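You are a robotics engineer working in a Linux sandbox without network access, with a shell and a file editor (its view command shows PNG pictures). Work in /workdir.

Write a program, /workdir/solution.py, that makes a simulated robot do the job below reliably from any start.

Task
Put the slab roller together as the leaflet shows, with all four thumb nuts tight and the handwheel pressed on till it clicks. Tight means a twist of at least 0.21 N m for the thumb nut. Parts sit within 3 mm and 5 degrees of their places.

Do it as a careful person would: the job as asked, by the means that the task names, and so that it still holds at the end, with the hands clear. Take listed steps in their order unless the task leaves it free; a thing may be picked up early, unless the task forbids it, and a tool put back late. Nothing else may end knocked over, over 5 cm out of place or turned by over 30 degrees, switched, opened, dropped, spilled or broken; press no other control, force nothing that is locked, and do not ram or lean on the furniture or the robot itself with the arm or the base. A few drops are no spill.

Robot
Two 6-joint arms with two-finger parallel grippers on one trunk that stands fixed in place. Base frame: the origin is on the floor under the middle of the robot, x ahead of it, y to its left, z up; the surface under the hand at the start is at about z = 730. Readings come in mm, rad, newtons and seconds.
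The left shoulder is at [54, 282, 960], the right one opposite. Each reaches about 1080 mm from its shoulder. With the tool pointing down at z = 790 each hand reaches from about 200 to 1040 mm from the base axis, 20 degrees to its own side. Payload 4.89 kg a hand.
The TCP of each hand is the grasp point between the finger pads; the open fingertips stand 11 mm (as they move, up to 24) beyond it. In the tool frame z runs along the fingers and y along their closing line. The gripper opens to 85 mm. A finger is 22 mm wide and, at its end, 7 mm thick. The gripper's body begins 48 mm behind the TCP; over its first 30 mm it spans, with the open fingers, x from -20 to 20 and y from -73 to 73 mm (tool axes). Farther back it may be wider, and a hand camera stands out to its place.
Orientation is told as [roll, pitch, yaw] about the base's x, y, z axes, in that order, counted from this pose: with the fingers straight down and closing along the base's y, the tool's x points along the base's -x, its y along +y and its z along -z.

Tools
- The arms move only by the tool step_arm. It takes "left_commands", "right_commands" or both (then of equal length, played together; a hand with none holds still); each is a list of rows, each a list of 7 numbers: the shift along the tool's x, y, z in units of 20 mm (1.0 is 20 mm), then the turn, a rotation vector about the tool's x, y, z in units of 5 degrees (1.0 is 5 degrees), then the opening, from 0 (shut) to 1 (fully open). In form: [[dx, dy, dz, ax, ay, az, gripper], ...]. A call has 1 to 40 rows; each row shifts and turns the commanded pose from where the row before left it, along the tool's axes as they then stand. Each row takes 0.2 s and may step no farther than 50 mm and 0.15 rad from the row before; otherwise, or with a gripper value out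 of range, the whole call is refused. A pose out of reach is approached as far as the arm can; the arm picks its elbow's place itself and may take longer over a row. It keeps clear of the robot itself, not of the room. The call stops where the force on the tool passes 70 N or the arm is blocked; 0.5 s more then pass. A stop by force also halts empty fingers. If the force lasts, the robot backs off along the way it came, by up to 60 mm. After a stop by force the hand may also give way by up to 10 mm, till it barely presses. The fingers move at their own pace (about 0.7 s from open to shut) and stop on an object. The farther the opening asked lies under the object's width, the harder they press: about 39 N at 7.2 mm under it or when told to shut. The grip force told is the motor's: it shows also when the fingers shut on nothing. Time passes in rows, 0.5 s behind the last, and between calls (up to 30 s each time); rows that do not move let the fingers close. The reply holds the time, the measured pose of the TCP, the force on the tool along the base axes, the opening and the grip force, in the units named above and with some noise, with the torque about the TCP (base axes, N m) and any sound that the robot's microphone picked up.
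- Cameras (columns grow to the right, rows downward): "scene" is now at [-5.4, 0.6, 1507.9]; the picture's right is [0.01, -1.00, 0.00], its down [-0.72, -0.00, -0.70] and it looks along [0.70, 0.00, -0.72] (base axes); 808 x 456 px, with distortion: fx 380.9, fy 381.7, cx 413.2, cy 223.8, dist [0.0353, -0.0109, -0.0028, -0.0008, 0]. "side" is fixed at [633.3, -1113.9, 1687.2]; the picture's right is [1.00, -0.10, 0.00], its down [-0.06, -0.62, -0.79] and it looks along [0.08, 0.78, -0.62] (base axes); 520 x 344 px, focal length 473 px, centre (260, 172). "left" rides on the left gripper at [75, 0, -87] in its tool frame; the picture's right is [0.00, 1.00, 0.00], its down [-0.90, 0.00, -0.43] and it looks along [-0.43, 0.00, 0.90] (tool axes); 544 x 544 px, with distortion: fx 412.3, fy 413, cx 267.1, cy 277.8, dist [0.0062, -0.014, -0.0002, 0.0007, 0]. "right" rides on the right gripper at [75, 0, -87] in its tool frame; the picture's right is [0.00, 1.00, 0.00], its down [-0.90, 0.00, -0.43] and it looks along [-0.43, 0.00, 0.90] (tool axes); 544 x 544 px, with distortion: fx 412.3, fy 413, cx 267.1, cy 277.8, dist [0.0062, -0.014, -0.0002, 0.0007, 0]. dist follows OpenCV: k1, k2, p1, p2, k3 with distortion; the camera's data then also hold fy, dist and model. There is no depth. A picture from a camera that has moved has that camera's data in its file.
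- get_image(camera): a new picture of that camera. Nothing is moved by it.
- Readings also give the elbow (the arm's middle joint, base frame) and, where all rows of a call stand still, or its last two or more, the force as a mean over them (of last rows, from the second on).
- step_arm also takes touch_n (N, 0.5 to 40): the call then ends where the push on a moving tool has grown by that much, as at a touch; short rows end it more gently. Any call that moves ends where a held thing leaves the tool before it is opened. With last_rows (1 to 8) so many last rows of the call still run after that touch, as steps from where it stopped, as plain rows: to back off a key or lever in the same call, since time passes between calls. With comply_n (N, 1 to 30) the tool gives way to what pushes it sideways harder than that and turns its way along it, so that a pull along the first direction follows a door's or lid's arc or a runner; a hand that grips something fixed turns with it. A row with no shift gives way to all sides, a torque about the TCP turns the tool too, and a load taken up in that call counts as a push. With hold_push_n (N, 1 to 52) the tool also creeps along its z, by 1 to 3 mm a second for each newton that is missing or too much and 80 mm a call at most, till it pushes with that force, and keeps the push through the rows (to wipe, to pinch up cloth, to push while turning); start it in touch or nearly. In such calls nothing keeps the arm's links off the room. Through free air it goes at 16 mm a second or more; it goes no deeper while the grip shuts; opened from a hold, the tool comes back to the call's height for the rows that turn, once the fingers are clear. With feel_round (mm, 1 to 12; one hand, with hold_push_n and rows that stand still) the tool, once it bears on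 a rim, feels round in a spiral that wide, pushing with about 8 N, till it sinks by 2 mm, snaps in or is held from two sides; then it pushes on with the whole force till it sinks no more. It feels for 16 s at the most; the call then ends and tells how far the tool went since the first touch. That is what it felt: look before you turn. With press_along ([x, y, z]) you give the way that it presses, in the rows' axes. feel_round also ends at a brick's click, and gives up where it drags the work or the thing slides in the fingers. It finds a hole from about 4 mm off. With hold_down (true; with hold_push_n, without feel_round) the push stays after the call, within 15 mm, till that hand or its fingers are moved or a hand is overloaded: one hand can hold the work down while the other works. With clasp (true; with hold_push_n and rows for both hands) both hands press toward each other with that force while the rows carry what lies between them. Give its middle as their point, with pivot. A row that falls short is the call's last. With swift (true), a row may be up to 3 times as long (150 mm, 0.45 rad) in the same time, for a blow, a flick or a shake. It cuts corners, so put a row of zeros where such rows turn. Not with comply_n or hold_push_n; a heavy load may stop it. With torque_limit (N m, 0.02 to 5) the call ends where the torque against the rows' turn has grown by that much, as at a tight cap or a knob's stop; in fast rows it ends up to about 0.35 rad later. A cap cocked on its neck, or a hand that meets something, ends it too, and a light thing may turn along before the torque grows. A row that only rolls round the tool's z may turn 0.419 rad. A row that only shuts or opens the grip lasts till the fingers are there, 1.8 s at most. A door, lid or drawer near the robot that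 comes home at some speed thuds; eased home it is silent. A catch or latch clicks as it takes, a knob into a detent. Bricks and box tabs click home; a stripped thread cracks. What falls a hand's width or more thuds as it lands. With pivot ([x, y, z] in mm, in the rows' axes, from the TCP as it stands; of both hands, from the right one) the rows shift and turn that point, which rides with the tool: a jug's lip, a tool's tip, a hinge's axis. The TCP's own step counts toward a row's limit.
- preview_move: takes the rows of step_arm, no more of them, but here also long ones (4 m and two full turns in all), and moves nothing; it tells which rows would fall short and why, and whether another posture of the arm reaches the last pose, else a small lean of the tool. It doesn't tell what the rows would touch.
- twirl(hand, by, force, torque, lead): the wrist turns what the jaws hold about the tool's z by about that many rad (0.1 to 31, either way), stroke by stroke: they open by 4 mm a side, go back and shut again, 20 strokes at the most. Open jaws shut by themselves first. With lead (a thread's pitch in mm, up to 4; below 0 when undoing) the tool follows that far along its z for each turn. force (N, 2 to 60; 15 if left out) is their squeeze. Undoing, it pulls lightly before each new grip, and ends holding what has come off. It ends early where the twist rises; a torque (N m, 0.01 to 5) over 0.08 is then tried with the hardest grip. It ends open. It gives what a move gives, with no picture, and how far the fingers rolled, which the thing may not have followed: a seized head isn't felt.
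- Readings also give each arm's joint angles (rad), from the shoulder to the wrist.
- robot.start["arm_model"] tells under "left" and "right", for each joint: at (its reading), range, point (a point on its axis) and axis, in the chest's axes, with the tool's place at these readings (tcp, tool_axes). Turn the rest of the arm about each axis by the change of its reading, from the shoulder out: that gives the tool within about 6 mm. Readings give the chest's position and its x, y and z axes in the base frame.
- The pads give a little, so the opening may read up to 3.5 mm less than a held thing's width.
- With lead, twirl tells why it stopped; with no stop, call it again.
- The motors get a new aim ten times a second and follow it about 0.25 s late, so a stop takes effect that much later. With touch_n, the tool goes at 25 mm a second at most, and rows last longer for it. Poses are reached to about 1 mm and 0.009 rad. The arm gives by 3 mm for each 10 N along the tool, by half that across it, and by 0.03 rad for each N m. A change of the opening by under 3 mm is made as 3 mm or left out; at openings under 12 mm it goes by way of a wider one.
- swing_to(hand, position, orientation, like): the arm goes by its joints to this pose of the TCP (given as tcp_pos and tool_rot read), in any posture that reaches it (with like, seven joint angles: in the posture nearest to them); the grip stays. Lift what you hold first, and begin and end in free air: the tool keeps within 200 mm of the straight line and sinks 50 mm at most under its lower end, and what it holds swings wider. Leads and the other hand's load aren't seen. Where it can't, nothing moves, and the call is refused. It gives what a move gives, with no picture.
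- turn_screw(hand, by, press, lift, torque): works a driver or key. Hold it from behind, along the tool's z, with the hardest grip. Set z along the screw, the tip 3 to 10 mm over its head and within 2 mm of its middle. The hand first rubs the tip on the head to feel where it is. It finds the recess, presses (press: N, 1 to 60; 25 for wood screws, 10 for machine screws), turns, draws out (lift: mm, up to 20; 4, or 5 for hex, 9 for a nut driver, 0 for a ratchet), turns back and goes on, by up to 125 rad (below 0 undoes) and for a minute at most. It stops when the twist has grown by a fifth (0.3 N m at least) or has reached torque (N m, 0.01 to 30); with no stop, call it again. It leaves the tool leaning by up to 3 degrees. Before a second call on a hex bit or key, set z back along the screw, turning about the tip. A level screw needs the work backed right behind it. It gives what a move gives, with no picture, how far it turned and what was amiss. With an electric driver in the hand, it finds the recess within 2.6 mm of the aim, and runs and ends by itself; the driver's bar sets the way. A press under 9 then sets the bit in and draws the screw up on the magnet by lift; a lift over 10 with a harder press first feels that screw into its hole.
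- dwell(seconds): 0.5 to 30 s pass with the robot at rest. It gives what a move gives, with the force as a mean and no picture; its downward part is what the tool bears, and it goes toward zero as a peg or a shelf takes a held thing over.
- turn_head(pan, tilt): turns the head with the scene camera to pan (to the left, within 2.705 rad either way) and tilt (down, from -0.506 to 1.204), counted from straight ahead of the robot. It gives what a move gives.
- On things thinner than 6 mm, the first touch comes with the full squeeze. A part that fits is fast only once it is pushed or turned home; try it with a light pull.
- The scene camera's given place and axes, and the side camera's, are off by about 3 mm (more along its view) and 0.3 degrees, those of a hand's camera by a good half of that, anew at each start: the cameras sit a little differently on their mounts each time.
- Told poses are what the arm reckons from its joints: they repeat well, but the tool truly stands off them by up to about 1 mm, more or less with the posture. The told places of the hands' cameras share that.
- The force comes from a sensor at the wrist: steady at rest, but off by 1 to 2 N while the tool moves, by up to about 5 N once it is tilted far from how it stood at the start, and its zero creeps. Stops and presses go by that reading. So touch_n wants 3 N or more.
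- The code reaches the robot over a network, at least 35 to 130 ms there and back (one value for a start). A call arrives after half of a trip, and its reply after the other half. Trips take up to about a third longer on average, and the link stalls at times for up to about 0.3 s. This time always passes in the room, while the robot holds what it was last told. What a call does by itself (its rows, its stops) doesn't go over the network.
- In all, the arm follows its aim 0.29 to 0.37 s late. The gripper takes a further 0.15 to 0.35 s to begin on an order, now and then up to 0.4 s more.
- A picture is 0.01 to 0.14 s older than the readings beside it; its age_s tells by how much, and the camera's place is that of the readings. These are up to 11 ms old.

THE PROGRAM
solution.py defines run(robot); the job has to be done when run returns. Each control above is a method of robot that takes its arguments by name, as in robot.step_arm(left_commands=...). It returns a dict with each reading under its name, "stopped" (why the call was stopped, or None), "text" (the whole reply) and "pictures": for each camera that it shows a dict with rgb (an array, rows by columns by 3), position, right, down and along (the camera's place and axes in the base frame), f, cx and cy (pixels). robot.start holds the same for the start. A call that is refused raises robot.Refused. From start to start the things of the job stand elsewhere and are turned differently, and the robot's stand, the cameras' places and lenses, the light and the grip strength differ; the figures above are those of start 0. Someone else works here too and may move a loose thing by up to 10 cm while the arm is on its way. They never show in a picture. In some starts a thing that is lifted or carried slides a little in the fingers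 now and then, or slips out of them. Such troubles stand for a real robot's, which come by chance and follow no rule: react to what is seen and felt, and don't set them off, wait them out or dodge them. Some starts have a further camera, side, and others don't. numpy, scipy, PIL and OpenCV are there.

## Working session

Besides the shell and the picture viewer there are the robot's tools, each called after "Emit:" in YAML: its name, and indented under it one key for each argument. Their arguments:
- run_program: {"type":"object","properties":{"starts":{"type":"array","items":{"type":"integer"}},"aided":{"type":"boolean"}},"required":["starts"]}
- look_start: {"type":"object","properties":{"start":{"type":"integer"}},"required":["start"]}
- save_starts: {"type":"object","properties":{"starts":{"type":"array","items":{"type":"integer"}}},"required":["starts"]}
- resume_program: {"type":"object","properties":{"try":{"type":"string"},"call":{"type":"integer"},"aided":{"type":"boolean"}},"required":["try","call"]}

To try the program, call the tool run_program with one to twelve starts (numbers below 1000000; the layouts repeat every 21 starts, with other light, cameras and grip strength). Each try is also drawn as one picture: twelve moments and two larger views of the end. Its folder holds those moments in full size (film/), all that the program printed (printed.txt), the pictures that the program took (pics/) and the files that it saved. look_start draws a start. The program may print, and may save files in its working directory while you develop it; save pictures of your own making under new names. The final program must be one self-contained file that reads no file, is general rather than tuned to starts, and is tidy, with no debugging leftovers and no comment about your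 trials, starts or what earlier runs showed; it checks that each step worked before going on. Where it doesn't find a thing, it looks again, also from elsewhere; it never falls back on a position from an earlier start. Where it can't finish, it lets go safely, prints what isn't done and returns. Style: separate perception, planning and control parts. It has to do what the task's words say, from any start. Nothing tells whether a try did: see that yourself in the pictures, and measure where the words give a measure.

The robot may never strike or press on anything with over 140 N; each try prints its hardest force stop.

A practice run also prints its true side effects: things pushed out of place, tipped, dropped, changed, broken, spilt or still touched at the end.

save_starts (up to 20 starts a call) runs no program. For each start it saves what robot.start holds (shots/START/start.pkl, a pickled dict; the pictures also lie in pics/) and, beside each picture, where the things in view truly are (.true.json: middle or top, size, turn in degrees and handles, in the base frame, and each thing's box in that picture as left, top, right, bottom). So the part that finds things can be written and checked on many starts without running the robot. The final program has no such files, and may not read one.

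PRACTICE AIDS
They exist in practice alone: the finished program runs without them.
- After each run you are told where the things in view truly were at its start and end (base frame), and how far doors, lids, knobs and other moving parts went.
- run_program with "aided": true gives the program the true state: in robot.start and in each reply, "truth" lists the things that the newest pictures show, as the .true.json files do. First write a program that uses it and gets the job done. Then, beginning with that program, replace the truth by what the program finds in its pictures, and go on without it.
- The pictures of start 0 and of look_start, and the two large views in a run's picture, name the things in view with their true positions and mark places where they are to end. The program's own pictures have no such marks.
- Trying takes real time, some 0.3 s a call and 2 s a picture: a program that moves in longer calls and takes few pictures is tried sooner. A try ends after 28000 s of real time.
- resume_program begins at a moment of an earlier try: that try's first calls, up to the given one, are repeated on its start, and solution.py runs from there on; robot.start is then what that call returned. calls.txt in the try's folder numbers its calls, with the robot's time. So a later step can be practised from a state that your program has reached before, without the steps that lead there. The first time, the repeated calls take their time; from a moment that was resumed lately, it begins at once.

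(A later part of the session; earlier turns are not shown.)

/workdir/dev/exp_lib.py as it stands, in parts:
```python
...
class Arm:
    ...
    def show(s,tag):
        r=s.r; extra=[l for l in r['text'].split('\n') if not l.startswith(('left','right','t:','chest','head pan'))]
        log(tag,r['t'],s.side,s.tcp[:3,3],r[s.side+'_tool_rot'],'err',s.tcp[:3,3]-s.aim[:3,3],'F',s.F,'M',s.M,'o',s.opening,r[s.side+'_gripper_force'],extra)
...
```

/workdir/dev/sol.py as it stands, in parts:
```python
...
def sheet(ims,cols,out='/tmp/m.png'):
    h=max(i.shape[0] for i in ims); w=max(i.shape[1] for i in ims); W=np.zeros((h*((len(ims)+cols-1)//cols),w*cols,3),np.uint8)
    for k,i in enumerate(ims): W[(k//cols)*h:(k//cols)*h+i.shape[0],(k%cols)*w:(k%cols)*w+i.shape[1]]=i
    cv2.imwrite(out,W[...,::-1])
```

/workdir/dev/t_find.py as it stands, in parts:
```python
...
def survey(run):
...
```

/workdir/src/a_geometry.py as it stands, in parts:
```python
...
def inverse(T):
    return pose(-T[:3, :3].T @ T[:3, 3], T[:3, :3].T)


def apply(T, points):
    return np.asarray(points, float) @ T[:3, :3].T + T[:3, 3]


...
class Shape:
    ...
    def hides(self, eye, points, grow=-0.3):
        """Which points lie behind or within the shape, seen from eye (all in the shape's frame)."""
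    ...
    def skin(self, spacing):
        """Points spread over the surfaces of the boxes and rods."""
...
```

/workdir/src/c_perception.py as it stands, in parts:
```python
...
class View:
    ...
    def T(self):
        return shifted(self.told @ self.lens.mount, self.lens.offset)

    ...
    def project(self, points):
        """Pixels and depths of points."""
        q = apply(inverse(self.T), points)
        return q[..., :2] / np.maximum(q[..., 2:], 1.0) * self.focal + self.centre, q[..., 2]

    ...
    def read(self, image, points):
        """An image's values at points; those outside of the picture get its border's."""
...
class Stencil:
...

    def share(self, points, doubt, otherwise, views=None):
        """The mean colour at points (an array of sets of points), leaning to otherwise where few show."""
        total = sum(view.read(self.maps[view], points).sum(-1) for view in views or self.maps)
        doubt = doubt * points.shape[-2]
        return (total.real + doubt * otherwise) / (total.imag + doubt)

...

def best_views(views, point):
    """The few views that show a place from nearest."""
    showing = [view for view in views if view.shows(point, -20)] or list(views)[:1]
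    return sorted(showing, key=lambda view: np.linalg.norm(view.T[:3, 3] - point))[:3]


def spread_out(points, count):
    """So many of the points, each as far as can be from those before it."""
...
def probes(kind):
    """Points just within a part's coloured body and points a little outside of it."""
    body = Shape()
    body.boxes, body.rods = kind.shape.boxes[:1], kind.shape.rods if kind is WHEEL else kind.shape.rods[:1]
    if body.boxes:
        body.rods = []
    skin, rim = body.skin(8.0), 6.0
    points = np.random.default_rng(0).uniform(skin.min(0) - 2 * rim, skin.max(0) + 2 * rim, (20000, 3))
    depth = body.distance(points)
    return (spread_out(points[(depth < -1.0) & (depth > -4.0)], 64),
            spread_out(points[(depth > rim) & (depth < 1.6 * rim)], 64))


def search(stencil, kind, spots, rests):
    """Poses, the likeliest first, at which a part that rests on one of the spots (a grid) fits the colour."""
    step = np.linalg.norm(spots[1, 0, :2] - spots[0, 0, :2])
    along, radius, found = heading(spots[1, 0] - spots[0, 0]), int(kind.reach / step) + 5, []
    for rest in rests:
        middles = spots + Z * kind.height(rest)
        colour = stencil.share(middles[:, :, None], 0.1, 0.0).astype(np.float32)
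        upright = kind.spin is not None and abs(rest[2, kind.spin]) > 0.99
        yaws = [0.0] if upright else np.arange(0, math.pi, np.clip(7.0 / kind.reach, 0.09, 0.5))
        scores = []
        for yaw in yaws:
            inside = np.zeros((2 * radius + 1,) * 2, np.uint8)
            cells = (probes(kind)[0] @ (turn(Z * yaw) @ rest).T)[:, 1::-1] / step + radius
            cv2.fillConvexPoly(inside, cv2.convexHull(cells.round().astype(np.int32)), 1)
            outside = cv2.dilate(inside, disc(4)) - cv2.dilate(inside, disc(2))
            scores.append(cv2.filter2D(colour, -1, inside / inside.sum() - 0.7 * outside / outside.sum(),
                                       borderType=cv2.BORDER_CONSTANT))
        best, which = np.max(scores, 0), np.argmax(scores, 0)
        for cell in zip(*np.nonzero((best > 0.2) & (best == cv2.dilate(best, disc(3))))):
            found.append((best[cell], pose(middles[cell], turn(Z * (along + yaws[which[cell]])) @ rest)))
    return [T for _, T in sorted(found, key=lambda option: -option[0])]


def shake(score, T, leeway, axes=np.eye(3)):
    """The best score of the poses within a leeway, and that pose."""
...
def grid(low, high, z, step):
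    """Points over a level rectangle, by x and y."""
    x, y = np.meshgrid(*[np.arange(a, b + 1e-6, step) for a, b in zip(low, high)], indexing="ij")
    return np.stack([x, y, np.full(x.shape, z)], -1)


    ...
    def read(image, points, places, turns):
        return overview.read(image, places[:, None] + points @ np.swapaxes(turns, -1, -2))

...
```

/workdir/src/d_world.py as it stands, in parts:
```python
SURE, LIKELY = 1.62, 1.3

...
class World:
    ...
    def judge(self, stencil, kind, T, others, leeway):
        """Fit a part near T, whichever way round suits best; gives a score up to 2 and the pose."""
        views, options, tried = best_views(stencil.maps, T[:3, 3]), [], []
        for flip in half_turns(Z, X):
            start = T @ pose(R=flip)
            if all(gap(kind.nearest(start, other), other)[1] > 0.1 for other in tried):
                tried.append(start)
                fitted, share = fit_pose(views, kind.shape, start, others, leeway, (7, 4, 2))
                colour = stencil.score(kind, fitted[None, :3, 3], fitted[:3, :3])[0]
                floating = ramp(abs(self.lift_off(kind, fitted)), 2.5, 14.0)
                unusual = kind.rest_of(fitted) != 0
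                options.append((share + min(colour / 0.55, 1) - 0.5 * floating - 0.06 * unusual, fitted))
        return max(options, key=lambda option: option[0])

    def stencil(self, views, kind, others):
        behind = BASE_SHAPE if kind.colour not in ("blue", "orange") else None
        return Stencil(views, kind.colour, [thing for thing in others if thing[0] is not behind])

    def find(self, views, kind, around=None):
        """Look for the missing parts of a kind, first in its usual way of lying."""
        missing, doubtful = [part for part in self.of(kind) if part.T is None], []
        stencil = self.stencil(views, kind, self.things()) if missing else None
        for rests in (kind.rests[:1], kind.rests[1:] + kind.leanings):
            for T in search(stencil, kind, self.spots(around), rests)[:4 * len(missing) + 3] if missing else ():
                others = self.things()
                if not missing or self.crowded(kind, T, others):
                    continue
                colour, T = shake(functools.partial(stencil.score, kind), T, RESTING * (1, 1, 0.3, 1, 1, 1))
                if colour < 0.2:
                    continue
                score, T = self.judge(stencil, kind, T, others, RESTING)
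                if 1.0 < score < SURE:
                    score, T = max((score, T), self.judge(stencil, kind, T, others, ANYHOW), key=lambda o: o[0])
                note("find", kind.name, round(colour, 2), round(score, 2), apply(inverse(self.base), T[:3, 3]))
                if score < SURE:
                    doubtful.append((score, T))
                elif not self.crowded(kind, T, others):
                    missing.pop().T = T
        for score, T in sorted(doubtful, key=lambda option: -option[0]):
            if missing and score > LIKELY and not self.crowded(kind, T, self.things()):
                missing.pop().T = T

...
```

View /tmp/m.png

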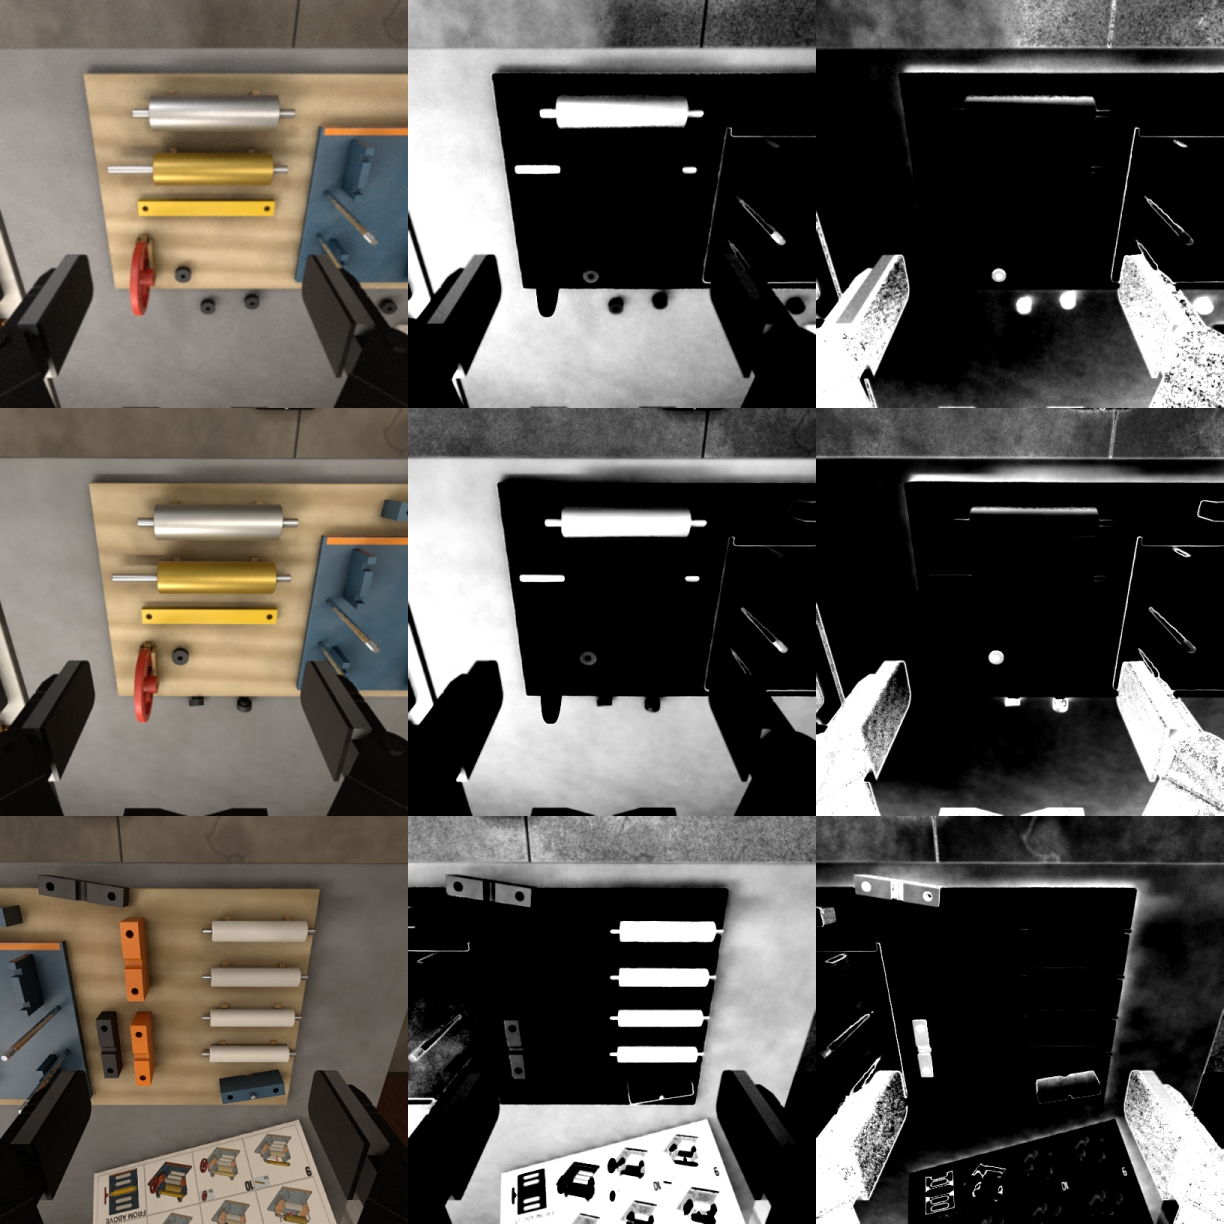

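```bash
cd /workdir; python3 - <<'E'
p='src/c_perception.py'; s=open(p).read()
i=s.index('    def share(self, points'); j=s.index('def best_views')
s=s[:i]+'''    def share(self, points):
        """The mean colour at each set of points, less where few of them show."""
        total = sum(view.read(values, points).mean(-1) for view, values in self.maps.items())
        return total.real / (total.imag + 0.1)

    def scorer(self, kind, near):
        """A function that tells how well a part at poses near one fills the colour and ends with it."""
        inside, outside = probes(kind)
        around = {}
        for view in best_views(self.maps, near[:3, 3]):
            eye = apply(inverse(near), view.T[:3, 3])
            around[view] = outside[~kind.shape.hides(eye, 2 * outside - eye, 2.5)][:48]

        def score(places, turns):
            within = without = 0
            for view, points in around.items():
                seen = view.read(self.maps[view], places[:, None] + np.vstack([inside, points]) @ turns.swapaxes(1, 2))
                within, without = within + seen[:, :len(inside)].mean(1), without + seen[:, len(inside):].mean(1)
            return within.real / (within.imag + 0.1) - 0.8 * (without.real + 0.04) / (without.imag + 0.1)

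        return score


'''+s[j:]
s=s.replace("spread_out(points[(depth < -1.0) & (depth > -4.0)], 64)","spread_out(points[(depth < -1.0) & (depth > -4.0)], 56)").replace("spread_out(points[(depth > rim) & (depth < 1.6 * rim)], 64)","spread_out(points[(depth > rim) & (depth < 1.5 * rim)], 160)").replace("body.skin(8.0), 6.0","body.skin(8.0), 4.5")
s=s.replace(", 0.1, 0.0)",")")
open(p,'w').write(s)
p='src/d_world.py'; s=open(p).read()
s=s.replace("colour = stencil.score(kind, fitted[None, :3, 3], fitted[:3, :3])[0]","colour = stencil.scorer(kind, fitted)(fitted[None, :3, 3], fitted[None, :3, :3])[0]")
s=s.replace("shake(functools.partial(stencil.score, kind), T,","shake(stencil.scorer(kind, T), T,")
s=s.replace("share + min(colour / 0.55, 1) - 0.5 * floating - 0.06 * unusual","share + 0.6 * min(colour / 0.65, 1) - 0.4 * floating - 0.05 * unusual").replace("SURE, LIKELY = 1.62, 1.3","SURE, LIKELY = 1.27, 1.0").replace("if 1.0 < score < SURE","if 0.75 < score < SURE").replace("if colour < 0.2:","if colour < 0.3:").replace("up to 2 and","up to 1.6 and")
open(p,'w').write(s)
E
cd dev; V=1 python3 t_find.py 007_start14 007_start12 2>&1| cut -c1-450 | head -80;  python3 t_find.py 007_start0 007_start11 2>&1 | tail
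```

```text
find gap block 0.93 1.49 [-110.42  213.23   11.16]
find gap block 0.91 1.5 [ 24.6  213.34  11.19]
find bearing cap 0.72 1.57 [-164.34   12.01    5.61]
find bearing cap 0.76 1.56 [ 98.1  381.19   6.56]
find handwheel 0.81 1.28 [  86.62 -366.48   40.24]
find driven roller 0.78 1.42 [ -73.74 -260.11    7.67]
find guard bar 0.95 1.45 [  -8.22 -268.15   -8.34]
find plain roller 0.6 1.37 [-148.63 -260.09    8.14]
find feed roller 0.92 1.43 [-82.75 373.85   0.53]
find feed roller 0.9 1.39 [ 41.54 374.21  -0.96]
find feed roller 0.91 1.34 [-20.72 373.86   0.11]
find feed roller 0.92 1.47 [-144.59  373.61    0.74]
find lower bearing block 0.74 1.55 [ 24.65 160.18   1.61]
find lower bearing block 0.42 1.19 [-192.2   156.64    2.56]
find lower bearing block 0.35 0.65 [ 168.32 -194.8    -9.74]
find lower bearing block 0.32 0.67 [-234.57  -41.    -10.38]
find lower bearing block 0.33 0.73 [-234.37  -81.02  -10.08]
find lower bearing block 0.46 0.86 [-192.25  148.47    4.43]
find lower bearing block 0.41 0.66 [-194.85  153.53   35.6 ]
find thumb nut 0.67 1.1 [ 167.61 -288.18  -15.43]
find thumb nut 0.69 1.02 [ 168.08 -199.15  -13.23]
find thumb nut 0.55 1.48 [191.02  -7.79 -18.19]
find thumb nut 0.74 1.55 [  63.89 -313.88   -6.03]
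find thumb nut 0.33 0.39 [-227.58  -58.67  -17.43]
find thumb nut 0.3 0.43 [-204.23 -253.92  -17.64]
find thumb nut 0.71 1.05 [ 162.46 -287.94  -10.48]
find thumb nut 0.7 1.07 [ 165.04 -288.59  -16.6 ]
find thumb nut 0.78 1.16 [ 166.08 -288.54  -14.63]
find thumb nut 0.66 1.06 [ 168.32 -288.15  -15.87]
find thumb nut 0.7 0.96 [ 167.73 -200.57  -15.68]
find thumb nut 0.69 0.97 [ 167.71 -200.14  -11.39]
find thumb nut 0.72 0.95 [ 168.88 -197.82  -17.12]
find thumb nut 0.69 1.07 [ 168.85 -201.3   -15.61]
007_start14 [array([-0.69, -0.36, -0.82]), array([ 0.7 ,  0.78, -0.05])] [array([-0.05, -0.12,  0.01]), array([-0.01, -0.05, -0.04])] [-194.52 -427.11  153.88  451.35] 2.5 6.2
   low 0.6/1.2 | low 0.9/0.1 | pla 0.4/0.2 | gap 0.8/0.3 | gap 0.9/0.2 | dri 1.0/0.0 | bea 0.8/0.3 | bea 0.9/0.3 | thu 3.8/90.1 | thu 1.3/4.1 | thumb at [  64. -314.   -6.] axis [ 0. -0.  1.] | thu 0.6/0.1 | fee 1.5/0.5 | fee 0.9/0.4 | fee 0.5/0.2 | fee 1.3/0.6 | gua 0.9/0.5 | handw at [  87. -366.   40.] axis [ 0.  1. -0.]
find gap block 0.93 1.54 [-194.43  228.24   11.48]
find gap block 0.94 1.56 [114.59 402.47  11.4 ]
find bearing cap 0.72 1.48 [-112.22  199.34    5.33]
find bearing cap 0.7 1.17 [ 33.63 265.93   6.28]
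find bearing cap 0.51 0.75 [  1.48 266.96  37.24]
find bearing cap 0.42 0.61 [ 51.76 265.75  35.97]
find bearing cap 0.53 0.95 [ 24.56 272.4    0.94]
find handwheel 0.82 1.24 [  87.03 -366.48   39.59]
find handwheel 0.37 0.63 [ 125.42 -367.18   42.03]
find handwheel 0.31 0.59 [ 105.85 -379.15    3.74]
find driven roller 0.82 1.38 [ -73.62 -259.65    7.49]
find guard bar 0.95 1.44 [  -8.23 -267.82   -8.18]
find plain roller 0.65 1.27 [-148.67 -259.72    7.35]
find feed roller 0.92 1.41 [-82.46 374.39  -0.66]
find feed roller 0.86 1.39 [ 41.75 373.94  -0.92]
find feed roller 0.9 1.38 [-20.48 374.12  -0.36]
find feed roller 0.92 1.44 [-144.5   373.9    -0.16]
find lower bearing block 0.79 1.53 [-97.4  248.28   1.61]
find lower bearing block 0.81 1.52 [ 16.58 180.33   1.89]
find thumb nut 0.67 1.53 [ 196.84 -262.93  -17.82]
find thumb nut 0.57 1.43 [196.83  68.1  -18.21]
find thumb nut 0.59 1.44 [ 184.42 -182.39  -17.11]
find thumb nut 0.64 1.53 [ 115.05 -305.56   -6.12]
007_start12 [array([ 0.79,  0.33, -0.13]), array([0.5 , 0.33, 0.32])] [array([-0.03, -0.22, -0.  ]), array([-0.14, -0.08,  0.02])] [-194.4  -426.7   153.81  451.28] 3.4 4.0
   low 0.4/0.5 | low 0.5/0.3 | pla 1.2/0.2 | gap 0.5/0.4 | gap 0.3/0.2 | dri 1.2/0.4 | bea 9.2/0.7 | bea 0.8/0.9 | thu 0.9/0.2 | thu 1.2/0.1 | thu 0.5/0.0 | thumb at [ 198. -263.  -18.] axis [-0.  0.  1.] | fee 0.9/0.6 | fee 0.8/0.5 | fee 0.4/0.1 | fee 0.6/0.4 | gua 0.5/0.6 | handw at [  88. -366.   40.] axis [-0.  1. -0.]
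007_start0 [array([-0.28, -0.41, -0.33]), array([0.38, 0.67, 0.01])] [array([-0.05, -0.13, -0.05]), array([-0.03, -0.05, -0.07])] [-194.49 -426.94  153.93  451.39] 2.1 4.0
   low 0.9/0.2 | low 0.7/0.4 | pla 0.6/0.2 | gap 0.6/0.5 | gap 0.7/0.4 | dri 0.5/0.1 | bea 0.3/0.5 | bea 0.7/0.2 | thumb at [ 171. -305.  -13.] axis [ 1.    0.   -0.01] | thu 0.5/7.2 | thu 0.3/0.2 | thu 0.3/0.3 | fee 0.3/0.4 | fee 0.4/0.4 | fee 0.9/0.1 | fee 0.4/0.4 | gua 0.7/0.3 | handw at [  86. -366.   40.] axis [-0.  1. -0.]
007_start11 [array([ 0.79, -0.85, -0.25]), array([0.9 , 0.47, 0.27])] [array([-0.04, -0.22, -0.15]), array([-0.04, -0.18, -0.02])] [-204.   -427.21  154.1   451.3 ] 2.3 2.7
   low 1.0/0.4 | low 0.9/0.2 | pla 1.4/0.1 | gap 1.0/0.4 | gap 1.1/0.4 | dri 1.4/0.0 | bea 0.9/0.2 | bea 1.3/0.2 | thumb at [  55. -257.   -6.] axis [ 0. -0.  1.] | thu 2.7/111.7 | thu 0.9/0.1 | thu 0.9/0.1 | fee 1.8/0.4 | fee 1.8/0.7 | fee 1.4/0.2 | fee 2.1/0.4 | gua 1.0/0.6 | handw at [  87. -366.   41.] axis [ 0.  1. -0.]
```

```bash
cd /workdir/dev; cat > t_chock.py <<'E'
from t_find import *
W,hv,sc,Bs=survey('007_start14'); ims=[]
def rect(v,lo,hi,z,s=4):
    g=grid(lo,hi,z,1/s)[::-1,::-1]; uv=v.project(apply(W.base,g))[0].astype(np.float32)
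    im=cv2.remap(v.rgb,uv[...,0],uv[...,1],cv2.INTER_CUBIC)
    for k in range(0,im.shape[1],20*s): im[:6,k]=(0,255,0)
    for k in range(0,im.shape[0],20*s): im[k,:6]=(0,255,0)
    return im
ims=[rect(hv[3],(-190,-340),(-40,-180),-9),rect(hv[5],(-190,-340),(-40,-180),-9),rect(hv[4],(-190,-340),(-40,-180),-9),rect(hv[0],(-120,294),(20,454),-9),rect(hv[2],(-120,294),(20,454),-9),rect(hv[5],(20,-440),(160,-280),6)]
sheet(ims,3)
E
python3 t_chock.py
```

```text
(no output)
```

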